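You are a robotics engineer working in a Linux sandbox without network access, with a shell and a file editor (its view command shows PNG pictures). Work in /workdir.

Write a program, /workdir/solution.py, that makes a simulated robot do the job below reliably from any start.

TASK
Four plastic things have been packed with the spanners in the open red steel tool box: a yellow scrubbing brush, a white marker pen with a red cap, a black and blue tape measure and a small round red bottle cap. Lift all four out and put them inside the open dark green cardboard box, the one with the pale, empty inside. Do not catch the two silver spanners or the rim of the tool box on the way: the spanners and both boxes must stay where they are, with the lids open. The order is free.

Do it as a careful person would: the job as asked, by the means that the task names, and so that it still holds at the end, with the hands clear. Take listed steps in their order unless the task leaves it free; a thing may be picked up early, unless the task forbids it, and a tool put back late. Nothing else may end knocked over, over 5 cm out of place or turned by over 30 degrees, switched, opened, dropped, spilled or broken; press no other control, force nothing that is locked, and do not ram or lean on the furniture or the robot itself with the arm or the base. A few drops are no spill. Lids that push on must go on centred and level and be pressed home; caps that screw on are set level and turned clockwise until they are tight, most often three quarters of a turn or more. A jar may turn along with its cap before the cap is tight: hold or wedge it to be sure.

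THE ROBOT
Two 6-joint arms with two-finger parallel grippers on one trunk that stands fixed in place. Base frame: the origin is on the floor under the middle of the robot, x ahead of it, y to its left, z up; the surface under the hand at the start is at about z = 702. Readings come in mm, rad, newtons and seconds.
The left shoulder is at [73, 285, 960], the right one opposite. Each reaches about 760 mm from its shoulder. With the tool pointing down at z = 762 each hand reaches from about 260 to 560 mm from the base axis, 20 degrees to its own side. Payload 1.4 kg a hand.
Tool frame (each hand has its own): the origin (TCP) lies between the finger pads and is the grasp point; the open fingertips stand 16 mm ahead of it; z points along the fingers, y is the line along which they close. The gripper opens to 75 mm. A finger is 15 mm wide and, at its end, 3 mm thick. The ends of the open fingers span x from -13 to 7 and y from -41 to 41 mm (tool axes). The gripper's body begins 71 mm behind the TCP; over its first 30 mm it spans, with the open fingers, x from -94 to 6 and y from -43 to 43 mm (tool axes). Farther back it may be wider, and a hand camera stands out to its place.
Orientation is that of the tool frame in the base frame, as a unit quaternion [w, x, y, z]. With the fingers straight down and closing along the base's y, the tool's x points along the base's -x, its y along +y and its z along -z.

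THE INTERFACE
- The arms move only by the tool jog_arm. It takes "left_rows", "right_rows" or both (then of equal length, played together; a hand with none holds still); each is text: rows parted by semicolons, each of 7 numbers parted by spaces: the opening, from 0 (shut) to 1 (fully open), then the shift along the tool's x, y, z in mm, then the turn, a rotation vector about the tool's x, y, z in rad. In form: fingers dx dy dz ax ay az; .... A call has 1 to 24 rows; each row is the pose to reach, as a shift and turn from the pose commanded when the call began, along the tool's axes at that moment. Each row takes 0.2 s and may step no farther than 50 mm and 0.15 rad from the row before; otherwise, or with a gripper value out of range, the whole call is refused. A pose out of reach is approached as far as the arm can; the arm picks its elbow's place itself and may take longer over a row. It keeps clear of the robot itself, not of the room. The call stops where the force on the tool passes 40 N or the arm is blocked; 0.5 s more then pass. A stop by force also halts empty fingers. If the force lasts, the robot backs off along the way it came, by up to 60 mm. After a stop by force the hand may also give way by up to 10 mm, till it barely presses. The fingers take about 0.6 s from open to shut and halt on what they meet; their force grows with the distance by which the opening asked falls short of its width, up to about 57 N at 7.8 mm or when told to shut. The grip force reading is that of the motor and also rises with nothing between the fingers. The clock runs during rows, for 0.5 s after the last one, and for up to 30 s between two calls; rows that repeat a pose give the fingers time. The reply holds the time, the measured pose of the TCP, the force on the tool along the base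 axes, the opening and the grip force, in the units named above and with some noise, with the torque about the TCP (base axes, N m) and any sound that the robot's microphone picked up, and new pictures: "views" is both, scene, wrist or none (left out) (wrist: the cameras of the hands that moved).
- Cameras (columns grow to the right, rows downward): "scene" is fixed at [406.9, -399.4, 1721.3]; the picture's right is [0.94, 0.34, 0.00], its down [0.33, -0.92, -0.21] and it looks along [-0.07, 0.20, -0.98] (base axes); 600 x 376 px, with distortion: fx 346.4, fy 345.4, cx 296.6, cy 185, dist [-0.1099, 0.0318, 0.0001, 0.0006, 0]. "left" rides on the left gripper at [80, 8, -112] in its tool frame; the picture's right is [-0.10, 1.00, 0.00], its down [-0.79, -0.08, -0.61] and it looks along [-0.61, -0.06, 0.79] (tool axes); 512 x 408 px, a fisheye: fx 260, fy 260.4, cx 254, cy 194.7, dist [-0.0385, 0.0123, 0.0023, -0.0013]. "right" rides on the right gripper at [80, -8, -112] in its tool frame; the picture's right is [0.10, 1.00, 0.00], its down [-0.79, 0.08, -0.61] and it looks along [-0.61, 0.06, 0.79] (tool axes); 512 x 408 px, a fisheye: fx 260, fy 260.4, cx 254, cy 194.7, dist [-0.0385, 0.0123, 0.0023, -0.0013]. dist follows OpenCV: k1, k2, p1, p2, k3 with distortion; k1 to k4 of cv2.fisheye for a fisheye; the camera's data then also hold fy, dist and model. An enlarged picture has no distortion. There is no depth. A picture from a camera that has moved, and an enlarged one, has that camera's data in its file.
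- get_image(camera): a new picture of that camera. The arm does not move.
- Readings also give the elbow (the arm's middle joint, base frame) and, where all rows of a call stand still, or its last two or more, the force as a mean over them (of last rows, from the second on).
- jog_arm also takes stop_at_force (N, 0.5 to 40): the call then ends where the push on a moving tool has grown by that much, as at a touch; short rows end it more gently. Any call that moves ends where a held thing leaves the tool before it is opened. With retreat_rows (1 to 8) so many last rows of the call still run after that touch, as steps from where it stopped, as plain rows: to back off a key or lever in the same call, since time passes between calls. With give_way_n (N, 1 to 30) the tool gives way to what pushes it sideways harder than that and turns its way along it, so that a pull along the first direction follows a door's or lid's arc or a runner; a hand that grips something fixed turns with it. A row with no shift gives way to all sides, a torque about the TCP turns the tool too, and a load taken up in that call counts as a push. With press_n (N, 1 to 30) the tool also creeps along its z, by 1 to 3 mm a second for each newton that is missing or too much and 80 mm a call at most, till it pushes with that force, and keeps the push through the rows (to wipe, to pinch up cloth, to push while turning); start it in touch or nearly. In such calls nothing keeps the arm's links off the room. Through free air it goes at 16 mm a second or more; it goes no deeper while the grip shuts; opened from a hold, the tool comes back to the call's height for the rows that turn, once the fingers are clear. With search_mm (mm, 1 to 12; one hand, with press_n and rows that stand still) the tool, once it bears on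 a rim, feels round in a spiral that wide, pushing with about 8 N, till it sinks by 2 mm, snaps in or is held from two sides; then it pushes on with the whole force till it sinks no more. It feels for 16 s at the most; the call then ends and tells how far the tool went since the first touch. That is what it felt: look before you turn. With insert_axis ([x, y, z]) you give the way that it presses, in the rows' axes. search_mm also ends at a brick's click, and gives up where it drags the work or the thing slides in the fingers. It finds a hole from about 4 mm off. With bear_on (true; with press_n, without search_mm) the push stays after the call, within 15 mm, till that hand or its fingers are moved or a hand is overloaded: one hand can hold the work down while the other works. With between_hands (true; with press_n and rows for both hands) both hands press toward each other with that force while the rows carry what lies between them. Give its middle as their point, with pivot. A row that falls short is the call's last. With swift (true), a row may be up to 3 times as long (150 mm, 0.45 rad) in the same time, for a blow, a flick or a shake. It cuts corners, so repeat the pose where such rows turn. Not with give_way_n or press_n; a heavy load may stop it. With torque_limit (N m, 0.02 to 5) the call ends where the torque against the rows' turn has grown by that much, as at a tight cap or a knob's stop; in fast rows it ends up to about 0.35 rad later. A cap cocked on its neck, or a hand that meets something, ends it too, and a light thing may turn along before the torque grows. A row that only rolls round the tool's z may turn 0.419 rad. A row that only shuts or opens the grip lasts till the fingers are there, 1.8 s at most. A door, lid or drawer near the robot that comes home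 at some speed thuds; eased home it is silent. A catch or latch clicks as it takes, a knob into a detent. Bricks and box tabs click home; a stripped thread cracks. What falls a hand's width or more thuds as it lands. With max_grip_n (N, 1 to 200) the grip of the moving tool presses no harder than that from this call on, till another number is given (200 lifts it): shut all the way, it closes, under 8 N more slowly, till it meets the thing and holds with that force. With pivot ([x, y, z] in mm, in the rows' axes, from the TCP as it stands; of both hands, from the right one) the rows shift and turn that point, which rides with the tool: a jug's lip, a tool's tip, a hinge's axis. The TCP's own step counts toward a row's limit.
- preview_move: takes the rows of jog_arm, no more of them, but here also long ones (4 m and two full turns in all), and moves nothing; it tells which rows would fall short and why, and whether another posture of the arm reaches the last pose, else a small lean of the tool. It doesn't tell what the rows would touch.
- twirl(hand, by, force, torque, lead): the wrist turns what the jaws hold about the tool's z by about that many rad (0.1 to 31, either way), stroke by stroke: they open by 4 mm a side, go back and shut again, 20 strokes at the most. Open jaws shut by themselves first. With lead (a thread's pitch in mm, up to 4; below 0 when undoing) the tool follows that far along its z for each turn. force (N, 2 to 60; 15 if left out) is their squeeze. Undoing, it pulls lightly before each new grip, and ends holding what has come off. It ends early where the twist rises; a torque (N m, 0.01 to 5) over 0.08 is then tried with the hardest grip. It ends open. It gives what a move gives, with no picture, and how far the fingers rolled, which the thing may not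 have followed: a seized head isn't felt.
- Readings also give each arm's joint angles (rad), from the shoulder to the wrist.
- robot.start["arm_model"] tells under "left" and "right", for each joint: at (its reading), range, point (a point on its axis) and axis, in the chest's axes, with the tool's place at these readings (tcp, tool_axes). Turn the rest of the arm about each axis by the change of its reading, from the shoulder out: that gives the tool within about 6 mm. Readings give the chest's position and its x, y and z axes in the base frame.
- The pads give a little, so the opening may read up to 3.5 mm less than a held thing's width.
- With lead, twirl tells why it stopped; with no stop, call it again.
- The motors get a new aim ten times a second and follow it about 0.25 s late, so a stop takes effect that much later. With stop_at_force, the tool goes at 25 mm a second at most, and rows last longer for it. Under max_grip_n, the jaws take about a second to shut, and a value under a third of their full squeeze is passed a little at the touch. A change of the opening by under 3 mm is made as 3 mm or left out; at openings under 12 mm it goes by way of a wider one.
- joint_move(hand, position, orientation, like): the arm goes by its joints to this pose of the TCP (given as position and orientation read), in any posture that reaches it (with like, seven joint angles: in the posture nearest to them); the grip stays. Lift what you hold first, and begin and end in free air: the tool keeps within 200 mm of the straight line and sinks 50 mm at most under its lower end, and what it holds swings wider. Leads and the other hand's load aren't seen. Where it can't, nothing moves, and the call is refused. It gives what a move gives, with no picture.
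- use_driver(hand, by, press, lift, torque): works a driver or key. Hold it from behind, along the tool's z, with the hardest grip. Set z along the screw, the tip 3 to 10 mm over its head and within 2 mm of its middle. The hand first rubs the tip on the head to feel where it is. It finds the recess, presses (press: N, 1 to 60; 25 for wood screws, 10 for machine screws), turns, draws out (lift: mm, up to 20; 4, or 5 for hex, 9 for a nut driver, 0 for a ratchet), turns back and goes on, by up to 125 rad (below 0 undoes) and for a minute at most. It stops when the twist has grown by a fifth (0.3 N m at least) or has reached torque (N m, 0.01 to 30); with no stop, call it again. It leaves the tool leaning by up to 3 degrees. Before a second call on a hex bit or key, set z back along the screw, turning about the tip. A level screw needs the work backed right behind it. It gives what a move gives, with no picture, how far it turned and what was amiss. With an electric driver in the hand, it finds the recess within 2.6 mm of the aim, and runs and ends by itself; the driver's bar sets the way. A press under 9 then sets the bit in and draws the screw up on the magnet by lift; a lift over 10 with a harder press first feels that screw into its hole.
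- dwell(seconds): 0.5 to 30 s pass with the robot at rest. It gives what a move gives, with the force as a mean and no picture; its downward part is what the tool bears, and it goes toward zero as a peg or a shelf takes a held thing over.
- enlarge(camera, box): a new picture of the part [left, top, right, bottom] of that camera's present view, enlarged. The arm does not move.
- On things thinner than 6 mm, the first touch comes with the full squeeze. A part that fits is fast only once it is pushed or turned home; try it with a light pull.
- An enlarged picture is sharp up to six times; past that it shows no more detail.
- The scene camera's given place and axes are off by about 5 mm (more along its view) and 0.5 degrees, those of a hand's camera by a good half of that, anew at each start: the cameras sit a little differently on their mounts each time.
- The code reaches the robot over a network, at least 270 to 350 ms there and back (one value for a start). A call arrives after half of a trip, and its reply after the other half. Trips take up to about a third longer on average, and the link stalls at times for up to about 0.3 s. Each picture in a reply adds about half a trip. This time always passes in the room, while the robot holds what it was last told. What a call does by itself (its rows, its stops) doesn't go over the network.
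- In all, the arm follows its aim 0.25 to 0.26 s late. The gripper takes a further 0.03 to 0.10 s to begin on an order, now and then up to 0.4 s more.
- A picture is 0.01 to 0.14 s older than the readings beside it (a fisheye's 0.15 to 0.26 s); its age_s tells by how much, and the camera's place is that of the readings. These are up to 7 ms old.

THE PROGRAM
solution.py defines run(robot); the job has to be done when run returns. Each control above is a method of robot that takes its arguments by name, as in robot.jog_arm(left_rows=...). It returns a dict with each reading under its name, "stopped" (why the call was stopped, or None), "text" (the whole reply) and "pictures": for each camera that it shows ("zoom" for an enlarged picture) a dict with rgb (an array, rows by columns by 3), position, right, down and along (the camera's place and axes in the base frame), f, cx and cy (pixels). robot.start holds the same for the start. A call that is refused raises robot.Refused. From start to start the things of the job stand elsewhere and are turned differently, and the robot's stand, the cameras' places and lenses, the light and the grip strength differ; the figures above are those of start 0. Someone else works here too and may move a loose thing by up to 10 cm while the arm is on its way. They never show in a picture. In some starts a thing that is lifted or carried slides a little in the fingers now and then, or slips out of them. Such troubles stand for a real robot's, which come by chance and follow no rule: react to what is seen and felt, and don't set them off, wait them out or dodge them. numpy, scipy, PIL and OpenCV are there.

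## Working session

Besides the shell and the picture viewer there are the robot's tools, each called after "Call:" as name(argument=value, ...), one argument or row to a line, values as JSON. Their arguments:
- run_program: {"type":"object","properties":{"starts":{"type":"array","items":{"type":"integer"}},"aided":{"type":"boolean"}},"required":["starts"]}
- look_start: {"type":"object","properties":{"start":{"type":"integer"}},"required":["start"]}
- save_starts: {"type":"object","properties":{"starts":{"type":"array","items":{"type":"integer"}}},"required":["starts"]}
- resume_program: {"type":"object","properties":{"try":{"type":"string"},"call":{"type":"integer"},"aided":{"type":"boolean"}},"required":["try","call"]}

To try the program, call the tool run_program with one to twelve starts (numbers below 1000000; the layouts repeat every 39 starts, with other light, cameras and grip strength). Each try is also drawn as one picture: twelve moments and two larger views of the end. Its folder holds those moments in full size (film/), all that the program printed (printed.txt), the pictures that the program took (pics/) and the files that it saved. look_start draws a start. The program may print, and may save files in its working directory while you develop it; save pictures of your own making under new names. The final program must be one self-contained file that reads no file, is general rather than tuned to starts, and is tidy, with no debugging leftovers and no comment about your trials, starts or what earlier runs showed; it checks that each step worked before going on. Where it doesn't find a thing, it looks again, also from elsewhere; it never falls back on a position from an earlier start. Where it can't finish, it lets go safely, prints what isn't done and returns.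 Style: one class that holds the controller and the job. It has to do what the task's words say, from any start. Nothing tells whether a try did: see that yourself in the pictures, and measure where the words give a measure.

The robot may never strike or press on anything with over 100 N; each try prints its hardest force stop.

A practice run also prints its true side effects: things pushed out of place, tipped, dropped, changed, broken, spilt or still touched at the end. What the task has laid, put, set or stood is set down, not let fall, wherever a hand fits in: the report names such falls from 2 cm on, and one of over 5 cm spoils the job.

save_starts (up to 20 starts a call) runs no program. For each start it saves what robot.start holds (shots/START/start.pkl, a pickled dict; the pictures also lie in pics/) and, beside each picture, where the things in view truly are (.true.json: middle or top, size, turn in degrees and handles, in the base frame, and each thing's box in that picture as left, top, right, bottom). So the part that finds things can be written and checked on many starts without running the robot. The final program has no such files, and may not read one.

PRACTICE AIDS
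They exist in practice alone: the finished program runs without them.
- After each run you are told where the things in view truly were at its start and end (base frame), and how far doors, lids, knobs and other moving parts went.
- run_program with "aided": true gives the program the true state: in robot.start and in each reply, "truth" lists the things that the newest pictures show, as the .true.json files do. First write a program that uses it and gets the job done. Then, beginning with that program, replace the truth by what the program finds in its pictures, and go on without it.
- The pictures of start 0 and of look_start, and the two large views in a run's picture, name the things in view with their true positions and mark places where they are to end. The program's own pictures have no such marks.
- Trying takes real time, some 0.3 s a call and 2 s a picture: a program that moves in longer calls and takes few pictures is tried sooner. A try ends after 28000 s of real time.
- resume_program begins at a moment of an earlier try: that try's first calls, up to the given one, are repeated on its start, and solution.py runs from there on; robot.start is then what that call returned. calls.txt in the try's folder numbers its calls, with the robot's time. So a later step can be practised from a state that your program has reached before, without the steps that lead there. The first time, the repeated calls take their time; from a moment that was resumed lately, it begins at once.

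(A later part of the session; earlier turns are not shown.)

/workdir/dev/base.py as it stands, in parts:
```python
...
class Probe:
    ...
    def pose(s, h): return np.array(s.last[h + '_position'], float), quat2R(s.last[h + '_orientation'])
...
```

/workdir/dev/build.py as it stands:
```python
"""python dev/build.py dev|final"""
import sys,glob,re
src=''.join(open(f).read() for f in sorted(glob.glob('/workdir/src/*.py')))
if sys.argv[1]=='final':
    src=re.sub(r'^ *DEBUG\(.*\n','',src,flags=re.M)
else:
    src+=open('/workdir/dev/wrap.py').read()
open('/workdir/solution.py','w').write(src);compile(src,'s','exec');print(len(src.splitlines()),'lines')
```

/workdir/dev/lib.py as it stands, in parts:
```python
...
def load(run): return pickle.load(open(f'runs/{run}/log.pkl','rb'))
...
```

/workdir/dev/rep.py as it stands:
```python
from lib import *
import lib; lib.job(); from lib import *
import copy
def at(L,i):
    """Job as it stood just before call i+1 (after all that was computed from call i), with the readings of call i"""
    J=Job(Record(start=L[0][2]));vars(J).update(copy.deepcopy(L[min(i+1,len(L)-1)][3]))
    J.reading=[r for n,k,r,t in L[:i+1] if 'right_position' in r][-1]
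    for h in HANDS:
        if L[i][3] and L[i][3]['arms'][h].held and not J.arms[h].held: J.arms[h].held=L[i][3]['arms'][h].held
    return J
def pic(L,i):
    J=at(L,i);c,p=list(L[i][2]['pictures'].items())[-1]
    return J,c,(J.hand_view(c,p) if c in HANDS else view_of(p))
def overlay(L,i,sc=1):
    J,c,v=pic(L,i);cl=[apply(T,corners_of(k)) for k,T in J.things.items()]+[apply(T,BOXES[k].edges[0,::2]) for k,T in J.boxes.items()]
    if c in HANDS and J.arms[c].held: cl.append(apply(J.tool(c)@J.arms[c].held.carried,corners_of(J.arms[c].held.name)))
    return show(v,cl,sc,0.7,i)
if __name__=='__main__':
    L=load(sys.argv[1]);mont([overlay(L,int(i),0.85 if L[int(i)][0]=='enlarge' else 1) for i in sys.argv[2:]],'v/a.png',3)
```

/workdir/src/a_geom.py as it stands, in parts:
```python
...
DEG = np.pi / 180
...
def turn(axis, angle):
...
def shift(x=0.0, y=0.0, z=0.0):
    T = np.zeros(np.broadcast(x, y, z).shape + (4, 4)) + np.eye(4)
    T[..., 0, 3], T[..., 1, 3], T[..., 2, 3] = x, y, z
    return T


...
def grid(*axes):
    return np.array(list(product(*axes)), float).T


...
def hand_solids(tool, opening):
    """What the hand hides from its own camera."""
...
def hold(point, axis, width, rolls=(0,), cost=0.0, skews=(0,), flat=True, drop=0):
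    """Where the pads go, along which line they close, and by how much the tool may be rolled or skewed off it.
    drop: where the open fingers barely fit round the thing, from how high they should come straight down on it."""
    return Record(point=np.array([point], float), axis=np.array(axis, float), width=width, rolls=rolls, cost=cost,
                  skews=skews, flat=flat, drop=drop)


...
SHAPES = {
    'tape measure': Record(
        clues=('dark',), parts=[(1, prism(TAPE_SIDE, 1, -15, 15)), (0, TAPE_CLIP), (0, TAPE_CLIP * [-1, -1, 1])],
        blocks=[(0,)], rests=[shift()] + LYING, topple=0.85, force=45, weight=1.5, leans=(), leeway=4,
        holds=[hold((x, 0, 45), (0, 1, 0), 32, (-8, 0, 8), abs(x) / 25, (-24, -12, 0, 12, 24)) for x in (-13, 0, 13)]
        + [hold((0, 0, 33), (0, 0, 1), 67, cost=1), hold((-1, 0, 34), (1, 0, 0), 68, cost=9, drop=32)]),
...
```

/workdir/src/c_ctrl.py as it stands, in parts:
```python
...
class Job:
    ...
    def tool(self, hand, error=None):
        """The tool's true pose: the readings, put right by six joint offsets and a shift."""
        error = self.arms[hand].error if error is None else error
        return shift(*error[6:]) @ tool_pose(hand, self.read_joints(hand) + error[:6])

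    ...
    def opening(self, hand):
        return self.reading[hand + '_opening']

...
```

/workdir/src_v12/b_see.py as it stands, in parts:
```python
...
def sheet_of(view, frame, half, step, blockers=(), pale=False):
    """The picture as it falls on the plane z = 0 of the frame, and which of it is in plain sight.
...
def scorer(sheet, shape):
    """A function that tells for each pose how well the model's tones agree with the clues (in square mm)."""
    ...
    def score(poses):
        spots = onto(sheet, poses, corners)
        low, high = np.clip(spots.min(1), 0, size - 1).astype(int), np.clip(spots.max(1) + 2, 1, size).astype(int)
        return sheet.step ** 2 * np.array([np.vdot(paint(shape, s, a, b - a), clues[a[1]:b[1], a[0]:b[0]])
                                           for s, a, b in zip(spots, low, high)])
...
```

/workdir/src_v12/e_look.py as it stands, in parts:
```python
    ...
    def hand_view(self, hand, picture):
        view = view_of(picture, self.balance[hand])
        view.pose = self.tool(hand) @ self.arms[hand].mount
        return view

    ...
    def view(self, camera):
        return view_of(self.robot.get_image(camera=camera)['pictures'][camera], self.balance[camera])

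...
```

View /workdir/v/a.png

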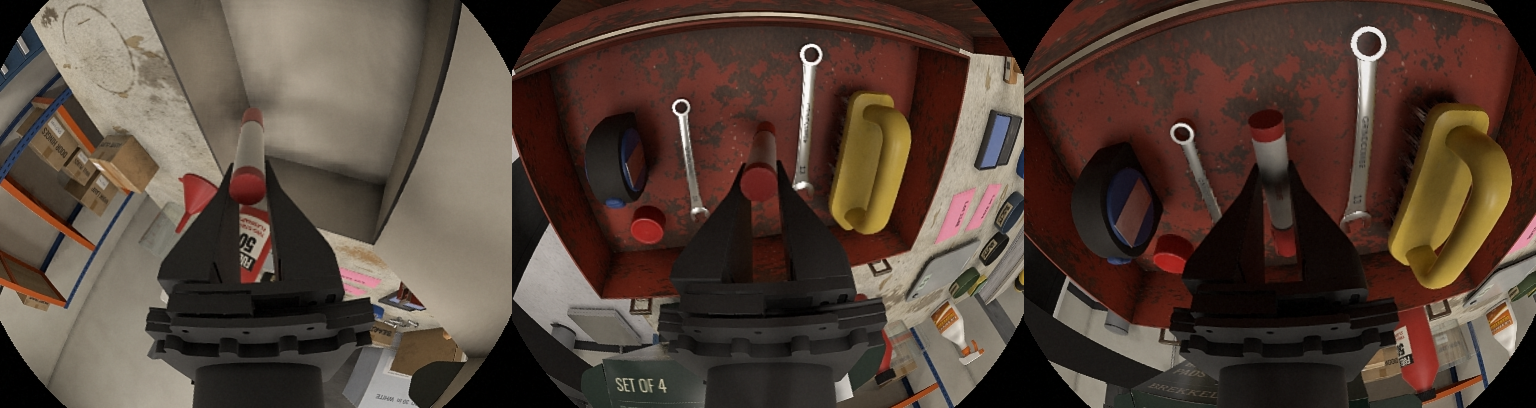

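```bash
cd /workdir && cat > dev/t_swing.py <<'EOF'
"""how the pen hangs in the first picture over the green box"""
from rep import *
import glob
from multiprocessing import Pool
def one(run):
    L=load(run);out=[];last=None
    for i in range(len(L)-1):
        n,k,r,st=L[i]
        if n!='jog_arm' or not k.get('views'): continue
        h='right' if 'right_rows' in k else 'left';held=st['arms'][h].held
        if not held or held.name!='marker pen' or r[h+'_opening']<10 or last==tuple(held.origin[:3,3]): continue
        last=tuple(held.origin[:3,3]);J=at(L,i);tool=J.tool(h);view=J.hand_view(h,r['pictures'][h])
        sheet=sheet_of(view,view.pose@shift(0,-30,170)@turn(0,np.pi),(130,170),2.0,hand_solids(tool,J.opening(h)))
        shape=SHAPES[held.name];score=scorer(sheet,shape)
        x,z,a=grid((-6,0,6),(-3,2,7),np.arange(-90,91,5)*DEG)
        s=score(tool@shift(x,0,z)@turn(1,a)@held.carried);b=s.argmax()
        out.append((run,float(held.hold.point[0,0]),round(a[b]/DEG),round(float(s[b])),round(float(s[np.abs(a)<0.1].max()))))
    return out
runs=[f.split('/')[1] for p in ('016','018','021','022','037') for f in sorted(glob.glob(f'runs/{p}*/log.pkl'))]
with Pool(2) as p: R=sum(p.map(one,runs),[])
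import collections
by=collections.defaultdict(list)
for r in R: by[r[1]].append(r[2])
for k,v in by.items(): print(k,len(v),v)
print([r for r in R if abs(r[2])>=15])
EOF
./py dev/t_swing.py
```

```text
-45.0 17 [-15, -5, 5, -5, -15, -45, -30, 5, 5, 0, -55, 0, -10, -15, -15, 0, -10]
-3.0 11 [-35, -5, 0, -10, 5, -10, -10, -5, -10, -30, -5]
-25.0 14 [-15, -5, -5, -10, -15, -10, 10, -10, -20, -15, -15, -10, -15, 45]
35.0 12 [-10, 90, 85, -5, 90, -5, -45, -50, -50, -50, 90, 90]
[('016_start2044', -45.0, -15, 818, 741), ('016_start2057', -3.0, -35, 1833, 1804), ('016_start2060', -25.0, -15, 1153, 1027), ('016_start2061', -45.0, -15, 89, -82), ('016_start2066', 35.0, 90, 777, 636), ('016_start50', -45.0, -45, 466, 419), ('016_start64', 35.0, 85, 1061, 231), ('018_start111', -45.0, -30, 17, -147), ('018_start50', -45.0, -55, 370, 352), ('018_start64', 35.0, 90, 243, 185), ('021_start3913', 35.0, -45, 1235, 1152), ('021_start3915', 35.0, -50, 955, 906), ('021_start3919', 35.0, -50, 1291, 1250), ('021_start3921', -25.0, -15, 903, 772), ('022_start3929', -3.0, -30, 1650, 1472), ('022_start3930', 35.0, -50, 1082, 1067), ('022_start3931', 35.0, 90, 787, 713), ('022_start3932', 35.0, 90, 659, 424), ('022_start3933', -45.0, -15, 288, 91), ('022_start3935', -25.0, -20, 759, 593), ('022_start3936', -45.0, -15, 446, 355), ('022_start3938', -25.0, -15, 1108, 1041), ('037_start11733', -25.0, -15, 702, 503), ('037_start11811', -25.0, -15, 651, 473), ('037_start11853', -25.0, 45, 119, -392)]
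```

```bash
cd /workdir; rm -rf src_v13; cp -r src src_v13; python dev/build.py final && python dev/unused.py | tr '\n' ' ' && awk 'length>120' solution.py | wc -l && cp solution.py dev/final_4.py && python dev/build.py dev; python -c "print([39*k+l for k,l in zip(range(400,408),[28,18,16,38,28,18,16,26])])"
```

```text
1978 lines
method __init__ top run fields [] undefined [] 0
2028 lines
[15628, 15657, 15694, 15755, 15784, 15813, 15850, 15899]
```

```bash
cd /workdir && ls && diff -rq src src_v13; wc -l solution.py && grep -n "debug.txt\|log.pkl" solution.py | head
```

```text
__pycache__
dev
kin0.py
pics
py
runs
shots
solution.py
src
src_v1
src_v10
src_v11
src_v11_before
src_v12
src_v13
src_v2
src_v3
src_v4
src_v5
src_v6
src_v7
src_v8
src_v9
start0
tab.py
v
2028 solution.py
2001:    with open('debug.txt', 'a') as f:
2028:        pickle.dump(R.log, open('log.pkl', 'wb'))
```

Call:
run_program(
  starts=[15628,15657,15694,15755,15784,15813,15850,15899],
)

```text
start 15628: the program ran to its end; ended at 622 s after 122 calls; force stops 0; side effects: none; picture: runs/039_start15628/film.png
truly, at the start (base frame, mm): scrubbing brush middle [592.0, 3.0, 747.0], turned -90.0 degrees; green brake pad box middle [294.0, -215.0, 737.0], turned -12.0 degrees; marker pen middle [472.0, 0.0, 714.0], turned -90.0 degrees; tape measure middle [361.0, 40.0, 738.0], turned -90.0 degrees; lid middle [362.0, -50.0, 716.0], turned -90.0 degrees; spanner middle [537.0, 37.0, 709.0], turned -90.0 degrees; spanner middle [422.0, 10.0, 708.0], turned -90.0 degrees; green brake pad box lid middle [330.0, -58.0, 840.0], turned to 150.0 degrees (shut 0.0, open 150.0); left tool box latch middle [342.0, -109.0, 764.0], turned to 0.0 degrees (shut 0.0, open 60.0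); fuel bottle cap middle [600.0, -300.0, 886.0], turned -90.0 degrees; tool box lid middle [482.0, 186.0, 896.0], turned to 100.0 degrees (shut 0.0, open 100.0); fuel bottle middle [600.0, -300.0, 797.0], turned -90.0 degrees; right tool box latch middle [622.0, -109.0, 764.0], turned to 0.0 degrees (shut 0.0, open 60.0); red tool box middle [482.0, 20.0, 740.0], turned 0.0 degrees; crimper anvil middle [519.0, 694.0, 819.0], slid to -0.0 (shut 0.0, open 11.0); rubber mallet middle [394.0, 653.0, 732.0], turned -126.0 degrees
truly, at the end (base frame, mm): scrubbing brush middle [301.0, -254.0, 747.0], turned 163.0 degrees; green brake pad box middle [294.0, -215.0, 737.0], turned -12.0 degrees; marker pen middle [226.0, -197.0, 714.0], turned -128.0 degrees; tape measure middle [310.0, -193.0, 738.0], turned 136.0 degrees; lid middle [370.0, -214.0, 716.0], turned 138.0 degrees; spanner middle [537.0, 37.0, 709.0], turned -90.0 degrees; spanner middle [422.0, 10.0, 708.0], turned -90.0 degrees
truly, parts that move: green brake pad box lid turns from 0 (shut) to 150 (open) degrees: 150 at the start, 150 to 150 on the way, 150 at the end; left tool box latch turns from 0 (shut) to 60 (open) degrees: 0 at the start, 0 to 0 on the way, 0 at the end; tool box lid turns from 0 (shut) to 100 (open) degrees: 100 at the start, 100 to 100 on the way, 100 at the end; right tool box latch turns from 0 (shut) to 60 (open) degrees: 0 at the start, 0 to 0 on the way, 0 at the end; crimper anvil slides from 0 (shut) to 11 (open) mm: -0 at the start, -0 to -0 on the way, -0 at the end; crimper jaws turns from 0 (shut) to 6 (open) degrees: -0 at the start, -0 to -0 on the way, -0 at the end; parts scale tare button slides from 0 (shut) to 2 (open) mm: -0 at the start, -0 to -0 on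 the way, -0 at the end
All four things are in the green box.

start 15657: the program ran to its end; ended at 549 s after 114 calls; force stops 0; side effects: none; picture: runs/039_start15657/film.png
truly, at the start (base frame, mm): scrubbing brush middle [620.0, 3.0, 747.0], turned -90.0 degrees; green brake pad box middle [369.0, -225.0, 737.0], turned 1.0 degrees; marker pen middle [500.0, 0.0, 714.0], turned -90.0 degrees; tape measure middle [389.0, 40.0, 738.0], turned -90.0 degrees; lid middle [390.0, -50.0, 716.0], turned -90.0 degrees; spanner middle [565.0, 37.0, 709.0], turned -90.0 degrees; spanner middle [450.0, 10.0, 708.0], turned -90.0 degrees; green brake pad box lid middle [368.0, -64.0, 840.0], turned to 150.0 degrees (shut 0.0, open 150.0); tool box lid middle [510.0, 186.0, 896.0], turned to 100.0 degrees (shut 0.0, open 100.0); red tool box middle [510.0, 20.0, 740.0], turned 0.0 degrees; fuel bottle cap middle [650.0, -300.0, 886.0], turned -90.0 degrees; right tool box latch middle [650.0, -109.0, 764.0], turned to 0.0 degrees (shut 0.0, open 60.0); fuel bottle middle [650.0, -300.0, 797.0], turned -90.0 degrees
truly, at the end (base frame, mm): scrubbing brush middle [379.0, -193.0, 747.0], turned -3.0 degrees; green brake pad box middle [369.0, -225.0, 737.0], turned 1.0 degrees; marker pen middle [347.0, -277.0, 715.0], turned -177.0 degrees; tape measure middle [404.0, -246.0, 738.0], turned -15.0 degrees; lid middle [319.0, -242.0, 716.0], turned -124.0 degrees; spanner middle [565.0, 37.0, 709.0], turned -90.0 degrees; spanner middle [450.0, 10.0, 708.0], turned -90.0 degrees
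truly, parts that move: green brake pad box lid turns from 0 (shut) to 150 (open) degrees: 150 at the start, 150 to 150 on the way, 150 at the end; tool box lid turns from 0 (shut) to 100 (open) degrees: 100 at the start, 100 to 100 on the way, 100 at the end; right tool box latch turns from 0 (shut) to 60 (open) degrees: 0 at the start, 0 to 0 on the way, 0 at the end; parts scale tare button slides from 0 (shut) to 2 (open) mm: -0 at the start, -0 to -0 on the way, -0 at the end; left tool box latch turns from 0 (shut) to 60 (open) degrees: 0 at the start, 0 to 0 on the way, 0 at the end
All four things are in the green box.

start 15694: the program ran to its end; ended at 772 s after 176 calls; force stops 0; side effects: none; picture: runs/039_start15694/film.png
truly, at the start (base frame, mm): scrubbing brush middle [671.0, 3.0, 747.0], turned -90.0 degrees; green brake pad box middle [401.0, -233.0, 737.0], turned -2.0 degrees; marker pen middle [551.0, 0.0, 714.0], turned -90.0 degrees; tape measure middle [440.0, 40.0, 738.0], turned -90.0 degrees; lid middle [441.0, -50.0, 716.0], turned -90.0 degrees; spanner middle [616.0, 37.0, 709.0], turned -90.0 degrees; spanner middle [501.0, 10.0, 708.0], turned -90.0 degrees; green brake pad box lid middle [409.0, -72.0, 840.0], turned to 150.0 degrees (shut 0.0, open 150.0); tool box lid middle [561.0, 186.0, 896.0], turned to 100.0 degrees (shut 0.0, open 100.0); red tool box middle [561.0, 20.0, 740.0], turned 0.0 degrees; fuel bottle cap middle [650.0, -300.0, 886.0], turned -90.0 degrees
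truly, at the end (base frame, mm): scrubbing brush middle [393.0, -200.0, 747.0], turned -177.0 degrees; green brake pad box middle [401.0, -233.0, 737.0], turned -2.0 degrees; marker pen middle [372.0, -280.0, 715.0], turned -169.0 degrees; tape measure middle [377.0, -250.0, 738.0], turned 11.0 degrees; lid middle [465.0, -250.0, 716.0], turned -76.0 degrees; spanner middle [605.0, 38.0, 709.0], turned -99.0 degrees; spanner middle [506.0, 9.0, 708.0], turned -95.0 degrees
truly, parts that move: green brake pad box lid turns from 0 (shut) to 150 (open) degrees: 150 at the start, 150 to 150 on the way, 150 at the end; tool box lid turns from 0 (shut) to 100 (open) degrees: 100 at the start, 100 to 100 on the way, 100 at the end; right tool box latch turns from 0 (shut) to 60 (open) degrees: 0 at the start, 0 to 0 on the way, 0 at the end; left tool box latch turns from 0 (shut) to 60 (open) degrees: 0 at the start, 0 to 0 on the way, 0 at the end; parts scale tare button slides from 0 (shut) to 2 (open) mm: -0 at the start, -0 to -0 on the way, -0 at the end
Trouble: the right arm was stopped: stopped in row 7 (right hand): the held thing left the tool; the commanded pose is now the measured one
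Trouble: the left hand does not see what it should in front of it
All four things are in the green box.

start 15755: the program ran to its end; ended at 467 s after 103 calls; force stops 0; side effects: none; picture: runs/039_start15755/film.png
truly, at the start (base frame, mm): scrubbing brush middle [610.0, 86.0, 747.0], turned -90.0 degrees; green brake pad box middle [465.0, -188.0, 737.0], turned 49.0 degrees; marker pen middle [490.0, 83.0, 714.0], turned -90.0 degrees; tape measure middle [379.0, 123.0, 738.0], turned -90.0 degrees; lid middle [380.0, 33.0, 716.0], turned -90.0 degrees; spanner middle [555.0, 120.0, 709.0], turned -90.0 degrees; spanner middle [440.0, 93.0, 708.0], turned -90.0 degrees; green brake pad box lid middle [343.0, -82.0, 840.0], turned to 150.0 degrees (shut 0.0, open 150.0); left tool box latch middle [360.0, -26.0, 764.0], turned to 0.0 degrees (shut 0.0, open 60.0); tool box lid middle [500.0, 269.0, 896.0], turned to 100.0 degrees (shut 0.0, open 100.0); red tool box middle [500.0, 103.0, 740.0], turned 0.0 degrees; right tool box latch middle [640.0, -26.0, 764.0], turned to 0.0 degrees (shut 0.0, open 60.0)
truly, at the end (base frame, mm): scrubbing brush middle [441.0, -162.0, 747.0], turned -131.0 degrees; green brake pad box middle [465.0, -187.0, 737.0], turned 49.0 degrees; marker pen middle [528.0, -201.0, 713.0], turned -136.0 degrees; tape measure middle [515.0, -161.0, 738.0], turned -129.0 degrees; lid middle [437.0, -262.0, 716.0], turned -50.0 degrees; spanner middle [555.0, 120.0, 709.0], turned -90.0 degrees; spanner middle [440.0, 93.0, 708.0], turned -90.0 degrees
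truly, parts that move: green brake pad box lid turns from 0 (shut) to 150 (open) degrees: 150 at the start, 150 to 150 on the way, 150 at the end; left tool box latch turns from 0 (shut) to 60 (open) degrees: 0 at the start, 0 to 0 on the way, 0 at the end; tool box lid turns from 0 (shut) to 100 (open) degrees: 100 at the start, 100 to 100 on the way, 100 at the end; right tool box latch turns from 0 (shut) to 60 (open) degrees: 0 at the start, 0 to 0 on the way, 0 at the end; parts scale tare button slides from 0 (shut) to 2 (open) mm: -0 at the start, -0 to -0 on the way, -0 at the end
Trouble: the left arm was stopped: stopped in row 6 (left hand): the held thing left the tool; the commanded pose is now the measured one
All four things are in the green box.

start 15784: the program ran to its end; ended at 528 s after 105 calls; force stops 0; side effects: none; picture: runs/039_start15784/film.png
truly, at the start (base frame, mm): scrubbing brush middle [592.0, 3.0, 747.0], turned -90.0 degrees; green brake pad box middle [294.0, -215.0, 737.0], turned -12.0 degrees; marker pen middle [472.0, 0.0, 714.0], turned -90.0 degrees; tape measure middle [361.0, 40.0, 738.0], turned -90.0 degrees; lid middle [362.0, -50.0, 716.0], turned -90.0 degrees; spanner middle [537.0, 37.0, 709.0], turned -90.0 degrees; spanner middle [422.0, 10.0, 708.0], turned -90.0 degrees; green brake pad box lid middle [330.0, -58.0, 840.0], turned to 150.0 degrees (shut 0.0, open 150.0); left tool box latch middle [342.0, -109.0, 764.0], turned to 0.0 degrees (shut 0.0, open 60.0); fuel bottle cap middle [600.0, -300.0, 886.0], turned -90.0 degrees; fuel bottle middle [600.0, -300.0, 797.0], turned -90.0 degrees; tool box lid middle [482.0, 186.0, 896.0], turned to 100.0 degrees (shut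 0.0, open 100.0); red tool box middle [482.0, 20.0, 740.0], turned 0.0 degrees; right tool box latch middle [622.0, -109.0, 764.0], turned to 0.0 degrees (shut 0.0, open 60.0); crimper anvil middle [519.0, 694.0, 819.0], slid to -0.0 (shut 0.0, open 11.0); rubber mallet middle [394.0, 653.0, 732.0], turned -126.0 degrees
truly, at the end (base frame, mm): scrubbing brush middle [294.0, -181.0, 747.0], turned -14.0 degrees; green brake pad box middle [294.0, -215.0, 737.0], turned -12.0 degrees; marker pen middle [295.0, -265.0, 714.0], turned 166.0 degrees; tape measure middle [259.0, -226.0, 738.0], turned -15.0 degrees; lid middle [377.0, -229.0, 716.0], turned -111.0 degrees; spanner middle [537.0, 37.0, 709.0], turned -90.0 degrees; spanner middle [422.0, 10.0, 708.0], turned -90.0 degrees
truly, parts that move: green brake pad box lid turns from 0 (shut) to 150 (open) degrees: 150 at the start, 150 to 150 on the way, 150 at the end; left tool box latch turns from 0 (shut) to 60 (open) degrees: 0 at the start, 0 to 0 on the way, 0 at the end; tool box lid turns from 0 (shut) to 100 (open) degrees: 100 at the start, 100 to 100 on the way, 100 at the end; right tool box latch turns from 0 (shut) to 60 (open) degrees: 0 at the start, 0 to 0 on the way, 0 at the end; crimper anvil slides from 0 (shut) to 11 (open) mm: -0 at the start, -0 to -0 on the way, -0 at the end; crimper jaws turns from 0 (shut) to 6 (open) degrees: -0 at the start, -0 to -0 on the way, -0 at the end; parts scale tare button slides from 0 (shut) to 2 (open) mm: -0 at the start, -0 to -0 on the way, -0 at the end
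All four things are in the green box.

start 15813: the program ran to its end; ended at 520 s after 110 calls; force stops 0; side effects: none; picture: runs/039_start15813/film.png
truly, at the start (base frame, mm): scrubbing brush middle [620.0, 3.0, 747.0], turned -90.0 degrees; green brake pad box middle [369.0, -225.0, 737.0], turned 1.0 degrees; marker pen middle [500.0, 0.0, 714.0], turned -90.0 degrees; tape measure middle [389.0, 40.0, 738.0], turned -90.0 degrees; lid middle [390.0, -50.0, 716.0], turned -90.0 degrees; spanner middle [565.0, 37.0, 709.0], turned -90.0 degrees; spanner middle [450.0, 10.0, 708.0], turned -90.0 degrees; green brake pad box lid middle [368.0, -64.0, 840.0], turned to 150.0 degrees (shut 0.0, open 150.0); tool box lid middle [510.0, 186.0, 896.0], turned to 100.0 degrees (shut 0.0, open 100.0); red tool box middle [510.0, 20.0, 740.0], turned 0.0 degrees; fuel bottle cap middle [650.0, -300.0, 886.0], turned -90.0 degrees; fuel bottle middle [650.0, -300.0, 797.0], turned -90.0 degrees; right tool box latch middle [650.0, -109.0, 764.0], turned to 0.0 degrees (shut 0.0, open 60.0)
truly, at the end (base frame, mm): scrubbing brush middle [367.0, -257.0, 747.0], turned 174.0 degrees; green brake pad box middle [369.0, -224.0, 737.0], turned 1.0 degrees; marker pen middle [343.0, -211.0, 714.0], turned 177.0 degrees; tape measure middle [355.0, -180.0, 738.0], turned -177.0 degrees; lid middle [437.0, -209.0, 716.0], turned 126.0 degrees; spanner middle [565.0, 37.0, 709.0], turned -90.0 degrees; spanner middle [450.0, 10.0, 708.0], turned -90.0 degrees
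truly, parts that move: green brake pad box lid turns from 0 (shut) to 150 (open) degrees: 150 at the start, 150 to 150 on the way, 150 at the end; tool box lid turns from 0 (shut) to 100 (open) degrees: 100 at the start, 100 to 100 on the way, 100 at the end; right tool box latch turns from 0 (shut) to 60 (open) degrees: 0 at the start, 0 to 0 on the way, 0 at the end; left tool box latch turns from 0 (shut) to 60 (open) degrees: 0 at the start, 0 to 0 on the way, 0 at the end; parts scale tare button slides from 0 (shut) to 2 (open) mm: -0 at the start, -0 to -0 on the way, -0 at the end
All four things are in the green box.

start 15850: the program ran to its end; ended at 623 s after 132 calls; force stops 0; side effects: none; picture: runs/039_start15850/film.png
truly, at the start (base frame, mm): scrubbing brush middle [669.0, 5.0, 747.0], turned -91.0 degrees; green brake pad box middle [401.0, -233.0, 737.0], turned -2.0 degrees; marker pen middle [549.0, 4.0, 714.0], turned -91.0 degrees; tape measure middle [439.0, 45.0, 738.0], turned -91.0 degrees; lid middle [438.0, -43.0, 716.0], turned -91.0 degrees; spanner middle [615.0, 40.0, 709.0], turned -91.0 degrees; spanner middle [499.0, 14.0, 708.0], turned -91.0 degrees; green brake pad box lid middle [409.0, -72.0, 840.0], turned to 150.0 degrees (shut 0.0, open 150.0); left tool box latch middle [417.0, -104.0, 764.0], turned to 0.1 degrees (shut 0.0, open 60.0); fuel bottle cap middle [650.0, -300.0, 886.0], turned -90.0 degrees; fuel bottle middle [650.0, -300.0, 797.0], turned -90.0 degrees; tool box lid middle [563.0, 189.0, 896.0], turned to 100.0 degrees (shut 0.0, open 100.0); red tool box middle [560.0, 23.0, 740.0], turned -1.0 degrees; right tool box latch middle [697.0, -109.0, 764.0], turned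 to 0.1 degrees (shut 0.0, open 60.0); crimper anvil middle [569.0, 694.0, 819.0], slid to -0.0 (shut 0.0, open 11.0); rubber mallet middle [444.0, 653.0, 732.0], turned -126.0 degrees
truly, at the end (base frame, mm): scrubbing brush middle [412.0, -200.0, 747.0], turned -173.0 degrees; green brake pad box middle [401.0, -233.0, 737.0], turned -2.0 degrees; marker pen middle [367.0, -247.0, 714.0], turned -179.0 degrees; tape measure middle [378.0, -276.0, 738.0], turned -2.0 degrees; lid middle [465.0, -248.0, 716.0], turned -94.0 degrees; spanner middle [615.0, 40.0, 709.0], turned -91.0 degrees; spanner middle [498.0, 14.0, 708.0], turned -92.0 degrees
truly, parts that move: green brake pad box lid turns from 0 (shut) to 150 (open) degrees: 150 at the start, 150 to 150 on the way, 150 at the end; left tool box latch turns from 0 (shut) to 60 (open) degrees: 0.1 at the start, 0 to 0.1 on the way, 0 at the end; tool box lid turns from 0 (shut) to 100 (open) degrees: 100 at the start, 100 to 100 on the way, 100 at the end; right tool box latch turns from 0 (shut) to 60 (open) degrees: 0.1 at the start, 0 to 0.1 on the way, 0 at the end; crimper anvil slides from 0 (shut) to 11 (open) mm: -0 at the start, -0 to -0 on the way, -0 at the end; crimper jaws turns from 0 (shut) to 6 (open) degrees: -0 at the start, -0 to -0 on the way, -0 at the end; parts scale tare button slides from 0 (shut) to 2 (open) mm: -0 at the start, -0 to -0 on the way, -0 at the end
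All four things are in the green box.

start 15899: the program ran to its end; ended at 400 s after 86 calls; force stops 0; side effects: none; picture: runs/039_start15899/film.png
truly, at the start (base frame, mm): scrubbing brush middle [560.0, -94.0, 747.0], turned -90.0 degrees; green brake pad box middle [376.0, -350.0, 737.0], turned 18.0 degrees; marker pen middle [440.0, -97.0, 714.0], turned -90.0 degrees; tape measure middle [329.0, -57.0, 738.0], turned -90.0 degrees; lid middle [330.0, -147.0, 716.0], turned -90.0 degrees; spanner middle [505.0, -60.0, 709.0], turned -90.0 degrees; spanner middle [390.0, -87.0, 708.0], turned -90.0 degrees; green brake pad box lid middle [328.0, -196.0, 840.0], turned to 150.0 degrees (shut 0.0, open 150.0); tool box lid middle [450.0, 89.0, 896.0], turned to 100.0 degrees (shut 0.0, open 100.0); red tool box middle [450.0, -77.0, 740.0], turned 0.0 degrees; right tool box latch middle [590.0, -206.0, 764.0], turned to 0.0 degrees (shut 0.0, open 60.0); fuel bottle cap middle [650.0, -300.0, 886.0], turned -90.0 degrees; fuel bottle middle [650.0, -300.0, 797.0], turned -90.0 degrees; spark plugs carton middle [615.0, 275.0, 729.0], turned -99.0 degrees; crimper anvil middle [569.0, 694.0, 819.0], slid to -0.0 (shut 0.0, open 11.0); rubber mallet middle [444.0, 653.0, 732.0], turned -126.0 degrees
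truly, at the end (base frame, mm): scrubbing brush middle [354.0, -326.0, 747.0], turned 19.0 degrees; green brake pad box middle [376.0, -350.0, 737.0], turned 18.0 degrees; marker pen middle [446.0, -334.0, 713.0], turned 88.0 degrees; tape measure middle [334.0, -388.0, 738.0], turned -165.0 degrees; lid middle [395.0, -373.0, 716.0], turned -107.0 degrees; spanner middle [505.0, -60.0, 709.0], turned -90.0 degrees; spanner middle [390.0, -87.0, 708.0], turned -90.0 degrees; green brake pad box lid middle [328.0, -196.0, 840.0], turned to 150.0 degrees (shut 0.0, open 150.0)
truly, parts that move: green brake pad box lid turns from 0 (shut) to 150 (open) degrees: 150 at the start, 150 to 150 on the way, 150 at the end; tool box lid turns from 0 (shut) to 100 (open) degrees: 100 at the start, 100 to 100 on the way, 100 at the end; right tool box latch turns from 0 (shut) to 60 (open) degrees: 0 at the start, 0 to 0 on the way, 0 at the end; crimper anvil slides from 0 (shut) to 11 (open) mm: -0 at the start, -0 to -0 on the way, -0 at the end; crimper jaws turns from 0 (shut) to 6 (open) degrees: -0 at the start, -0 to -0 on the way, -0 at the end; left tool box latch turns from 0 (shut) to 60 (open) degrees: 0 at the start, 0 to 0 on the way, 0 at the end; parts scale tare button slides from 0 (shut) to 2 (open) mm: -0 at the start, -0 to -0 on the way, -0 at the end
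All four things are in the green box.
```

```bash
cd /workdir && cat dev/dig.sh; bash dev/dig.sh 039_start15694 2>&1 | cut -c1-220 | head -120
```

```text
#!/bin/bash
for r in "$@"; do echo == $r; grep -vE "\] (register|box|map|fingers|straight|recheck|pack|bottle) " runs/$r/debug.txt | grep -v '\] $' | grep -v spanner | cut -c1-140; done
== 039_start15694
[5 28s] found brush steel [674.4   0.1 705. ] -90.45 1.0
[5 28s] found tape measure steel [442.5  34.9 705. ] 89.67 1.0
[5 28s] found marker pen steel [555.6  -5.3 714.2] -90.54 1.0
[5 28s] found bottle cap steel [447.7 -52.2 725. ] -58.75 0.0
[5 28s] move marker pen left 16.37 33.83 width 16.5 to [ 371.8 -279.5  714.2]
[14 120s] grip marker pen 15.8 [-0.6  1.1 -1.5]
[19 138s] put marker pen [ 1.1 -1.8  0.8] [-2.1, 3.0, 2.0] 15.5
[26 155s] found marker pen card [ 373.8 -287.6  714.2] -168.23 1.0
[26 155s] drag tape measure left 1.24 8.64 [-6.9 39.4] [9.3 0. ]
[38 222s] found tape measure steel [442.6  38.  705. ] 90.11 1.0
[38 222s] move tape measure right 14.52 19.78 width 68 to [ 379.5 -258.4  705. ]
[47 283s] grip tape measure 71.6 [ 0.2 -0.2  0.3]
[51 296s] put tape measure [-0.2  0.2 10.8] [-4.7, -0.1, 12.7] 70.1
[58 308s] drag bottle cap left 7.77 10.97 [15.6 88.6] [49.3 12.5]
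[74 372s] found bottle cap steel [442.9 -54.9 716. ] -7.58 1.0
[74 372s] drag bottle cap left 4.01 8.94 [15.6 88.6] [45.5 11.5]
[88 434s] found bottle cap steel [452.4  24.  716. ] 15.19 1.0
[88 434s] move bottle cap right 2.07 8.99 width 40 to [ 464.  -254.2  716. ]
[95 478s] grip bottle cap 39.1 [-3.3  2.1 -0.8]
[99 490s] put bottle cap [-1.4  0.2  0.1] [-4.7, -1.1, 4.5] 38.8
[105 500s] move brush right 8.96 24.38 width 26 to [ 394.3 -202.9  705. ]
[112 536s] grip brush 24.5 [2.2 3.4 1. ]
[113 540s] PRINT Trouble: the right arm was stopped: stopped in row 7 (right hand): the held thing left the tool; the commanded pose is now 
[118 549s] found brush steel [658.3  10.6 705. ] -91.96 1.0
[118 549s] move brush left 10.71 29.1 width 26 to [437.2  -3.7 705. ]
[125 590s] grip brush 22.3 [ 1.  -1.8  0.8]
[127 597s] PRINT Trouble: the left hand does not see what it should in front of it
[127 597s] landing [  0.   0. -10.] [37.6 23.6 17.9 17.6 17.5]
[128 606s] load [  0.9  -0.9  -1.3  -2.2 -18.7] 0.96
[128 606s] landing [-19.5  -1.5  -4.3] [ 51.5  33.9  12.8  17.8 124.4]
[129 609s] load [ 0.7  0.6 -2.5  0.7 -3.2] 0.96
[129 609s] landing [-12.9  -1.9  -4.5] [55.3 61.8 36.9 13.9 14.6]
[133 617s] put brush [-1.1  1.4  1.6] [-2.8, 2.7, -0.4] 21.7
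[141 639s] move brush left 9.83 28.12 width 26 to [437.1  -3.5 705. ]
[148 675s] grip brush 22.6 [-0.3 -1.2  0.4]
[149 680s] load [  3.1   0.3  -3.1  -2.3 -15.7] 0.98
[149 680s] landing [-16.4 -13.7  -1.9] [114.7  91.9  71.6  20.2  11.4]
[150 684s] load [-0.4  0.8 -0.5  1.  -2.2] 0.97
[150 684s] landing [-18.2 -13.4  -3.2] [109.3  90.9  70.4  22.   11.9]
[152 690s] put brush [ 2.   1.1 -0.9] [-0.6, 0.3, 1.5] 22.3
[159 707s] found brush steel [438.2   9.8 705. ] -119.72 1.0
[159 707s] move brush left 13.24 28.35 width 26 to [ 397.7 -203.6  705. ]
[165 740s] grip brush 23.9 [-1.   1.2 -0.7]
[167 748s] load [ -0.6   0.   -0.9   0.3 -10.2] 0.96
[167 748s] landing [-10.2  10.9   1.3] [138.9  52.   10.7   9.1   9.6]
[169 755s] put brush [1.1 0.  0.5] [0.0, 1.7, 2.3] 22.6
[176 769s] PRINT All four things are in the green box.
[176 769s] end real 1719 cpu 363
```

View /workdir/runs/039_start15694/film.png

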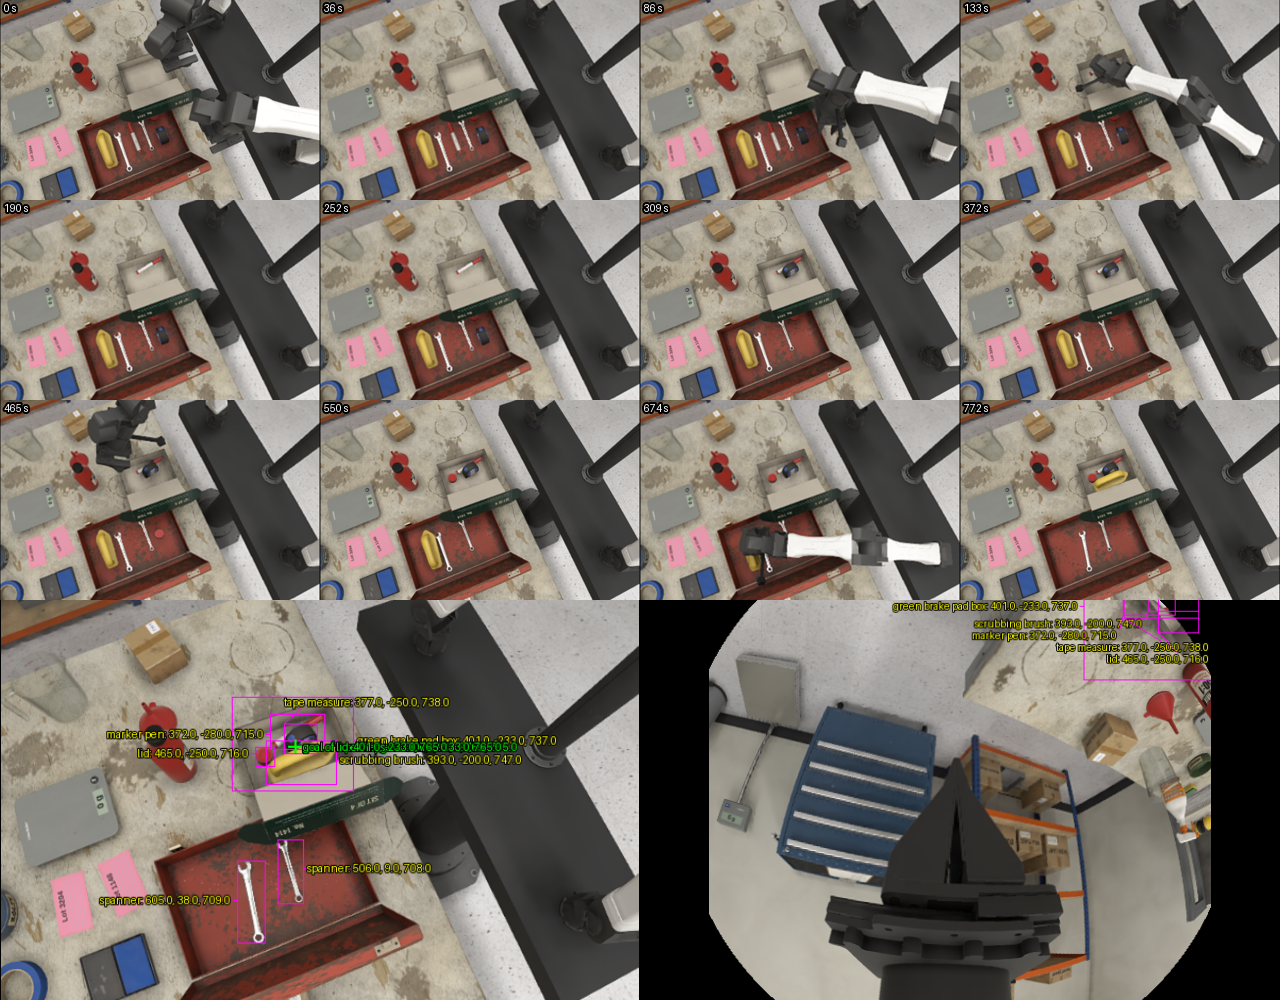

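```bash
cd /workdir && for s in 15628 15657 15755 15784 15813 15850 15899; do bash dev/dig.sh 039_start$s 2>&1 | grep -E "==|move|drag|PRINT|REPACK" | cut -c1-130; done; python dev/build.py final; python dev/unused.py; wc -l solution.py; cmp solution.py dev/final_4.py && echo same; grep -n "open(\|pickle\|truth" solution.py
```

```text
== 039_start15628
[5 25s] move marker pen right 6.55 20.61 width 16.5 to [ 215.2 -190.2  714.2]
[8 80s] move marker pen right 6.36 22.25 width 16.5 to [ 227.5 -191.7  714.2]
[26 172s] drag tape measure left 1.35 6.92 [ 6.9 39.4] [13.8  3.5]
[41 251s] drag tape measure left 1.39 6.27 [ 6.9 39.4] [13.2  3.3]
[53 313s] move tape measure right 13.52 18.47 width 68 to [ 302.7 -177.8  705. ]
[54 346s] move tape measure right 20.08 29.59 width 32 to [ 303.2 -179.3  705. ]
[71 426s] drag bottle cap left 3.99 6.81 [15.6 88.6] [45.7 11.5]
[85 490s] move bottle cap right 8.54 18.25 width 40 to [ 361.8 -210.7  716. ]
[104 564s] move brush right 2.7 17.72 width 26 to [ 284.8 -242.8  705. ]
[122 620s] PRINT All four things are in the green box.
== 039_start15657
[9 65s] move marker pen right 9.34 15.26 width 16.5 to [ 332.3 -272.7  714.2]
[31 177s] drag tape measure left 1.5 8.61 [-6.9 39.4] [13.1  3.3]
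[43 244s] move tape measure right 14.54 21.41 width 68 to [ 327.8 -244.2  705. ]
[44 278s] move tape measure right 24.17 36.71 width 68 to [ 402.3 -252.4  705. ]
[66 362s] drag bottle cap left 4.35 7.61 [15.6 88.6] [45.1 11.3]
[80 425s] move bottle cap right 4.56 15.77 width 40 to [ 308.3 -244.9  716. ]
[97 493s] move brush right 5.85 17.94 width 26 to [ 362.6 -191.6  705. ]
[114 546s] PRINT All four things are in the green box.
== 039_start15755
[5 27s] move marker pen left 6.59 16.68 width 16.5 to [ 513.  -197.2  714.2]
[13 109s] PRINT Trouble: the left arm was stopped: stopped in row 6 (left hand): the held thing left the tool; the commanded pose 
[18 118s] move marker pen right 12.15 17.82 width 16.5 to [ 512.1 -196.5  714.2]
[37 204s] move tape measure right 13.34 16.79 width 32 to [ 511.4 -161.1  705. ]
[56 285s] drag bottle cap left 2.99 4.48 [-15.6  88.6] [23.6  0. ]
[69 341s] move bottle cap right 1.6 6.6 width 40 to [ 432.9 -255.   716. ]
[85 407s] move brush left 2.09 9.61 width 26 to [ 443.7 -158.6  705. ]
[103 465s] PRINT All four things are in the green box.
== 039_start15784
[5 26s] move marker pen right 5.96 23.78 width 16.5 to [ 213.3 -203.3  714.2]
[9 82s] move marker pen right 11.19 25.38 width 16.5 to [ 366.5 -235.5  714.2]
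[10 113s] move marker pen right 6.21 18.67 width 16.5 to [ 298.9 -269.3  714.2]
[26 190s] drag tape measure left 1.28 7.08 [ 6.9 39.4] [11.3  0. ]
[40 262s] move tape measure right 14.47 19.33 width 68 to [ 255.6 -230.2  705. ]
[60 347s] drag bottle cap left 3.98 7.93 [15.6 88.6] [45.4 22.7]
[73 406s] move bottle cap right 6.37 17.81 width 40 to [ 372.1 -235.2  716. ]
[90 478s] move brush right 4.9 20.83 width 26 to [ 288.3 -183.8  705. ]
[105 526s] PRINT All four things are in the green box.
== 039_start15813
[9 66s] move marker pen right 10.41 13.9 width 16.5 to [ 345.6 -210.1  714.2]
[31 180s] drag tape measure left 1.68 13.58 [ 6.9 39.4] [14.6  3.7]
[45 251s] move tape measure right 15.4 22.86 width 68 to [ 352.4 -174.6  705. ]
[64 334s] drag bottle cap left 4.29 5.91 [-15.6  88.6] [45.4 22.7]
[77 394s] move bottle cap right 7.04 14.25 width 40 to [ 438.6 -206.3  716. ]
[94 463s] move brush right 3.41 12.49 width 26 to [ 368.1 -255.9  705. ]
[110 517s] PRINT All four things are in the green box.
== 039_start15850
[5 24s] drag marker pen left 2.88 18.7 [-6.9 39.4] [26.8 20.2]
[20 114s] drag marker pen left 4.64 19.04 [20.  34.6] [23.9 23.9]
[34 184s] move marker pen right 16.46 22.26 width 16.5 to [ 385.6 -246.5  714.2]
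[52 284s] drag tape measure left 1.5 9.15 [-6.9 39.4] [8.3 0. ]
[64 346s] move tape measure right 14.09 21.72 width 68 to [ 391.7 -276.6  705. ]
[85 425s] drag bottle cap left 3.81 6.5 [15.6 88.6] [44.  11.1]
[99 487s] move bottle cap right 3.3 9.83 width 40 to [ 477.2 -245.2  716. ]
[115 556s] move brush right 13.44 44.95 width 26 to [ 411.6 -200.3  705. ]
[132 621s] PRINT All four things are in the green box.
== 039_start15899
[5 24s] move marker pen right 12.25 26.6 width 16.5 to [ 427.  -335.9  714.2]
[23 137s] move tape measure right 10.51 12.3 width 32 to [ 317.  -393.5  705. ]
[41 216s] drag bottle cap right 2.8 7.0 [11.3 64. ] [36.6 18.3]
[53 275s] move bottle cap right 3.71 9.74 width 40 to [ 388.8 -373.2  716. ]
[70 349s] move brush right 1.91 12.67 width 26 to [ 340.9 -329.2  705. ]
[86 398s] PRINT All four things are in the green box.
1978 lines
method __init__
top run
fields []
undefined []
1978 solution.py
same
```

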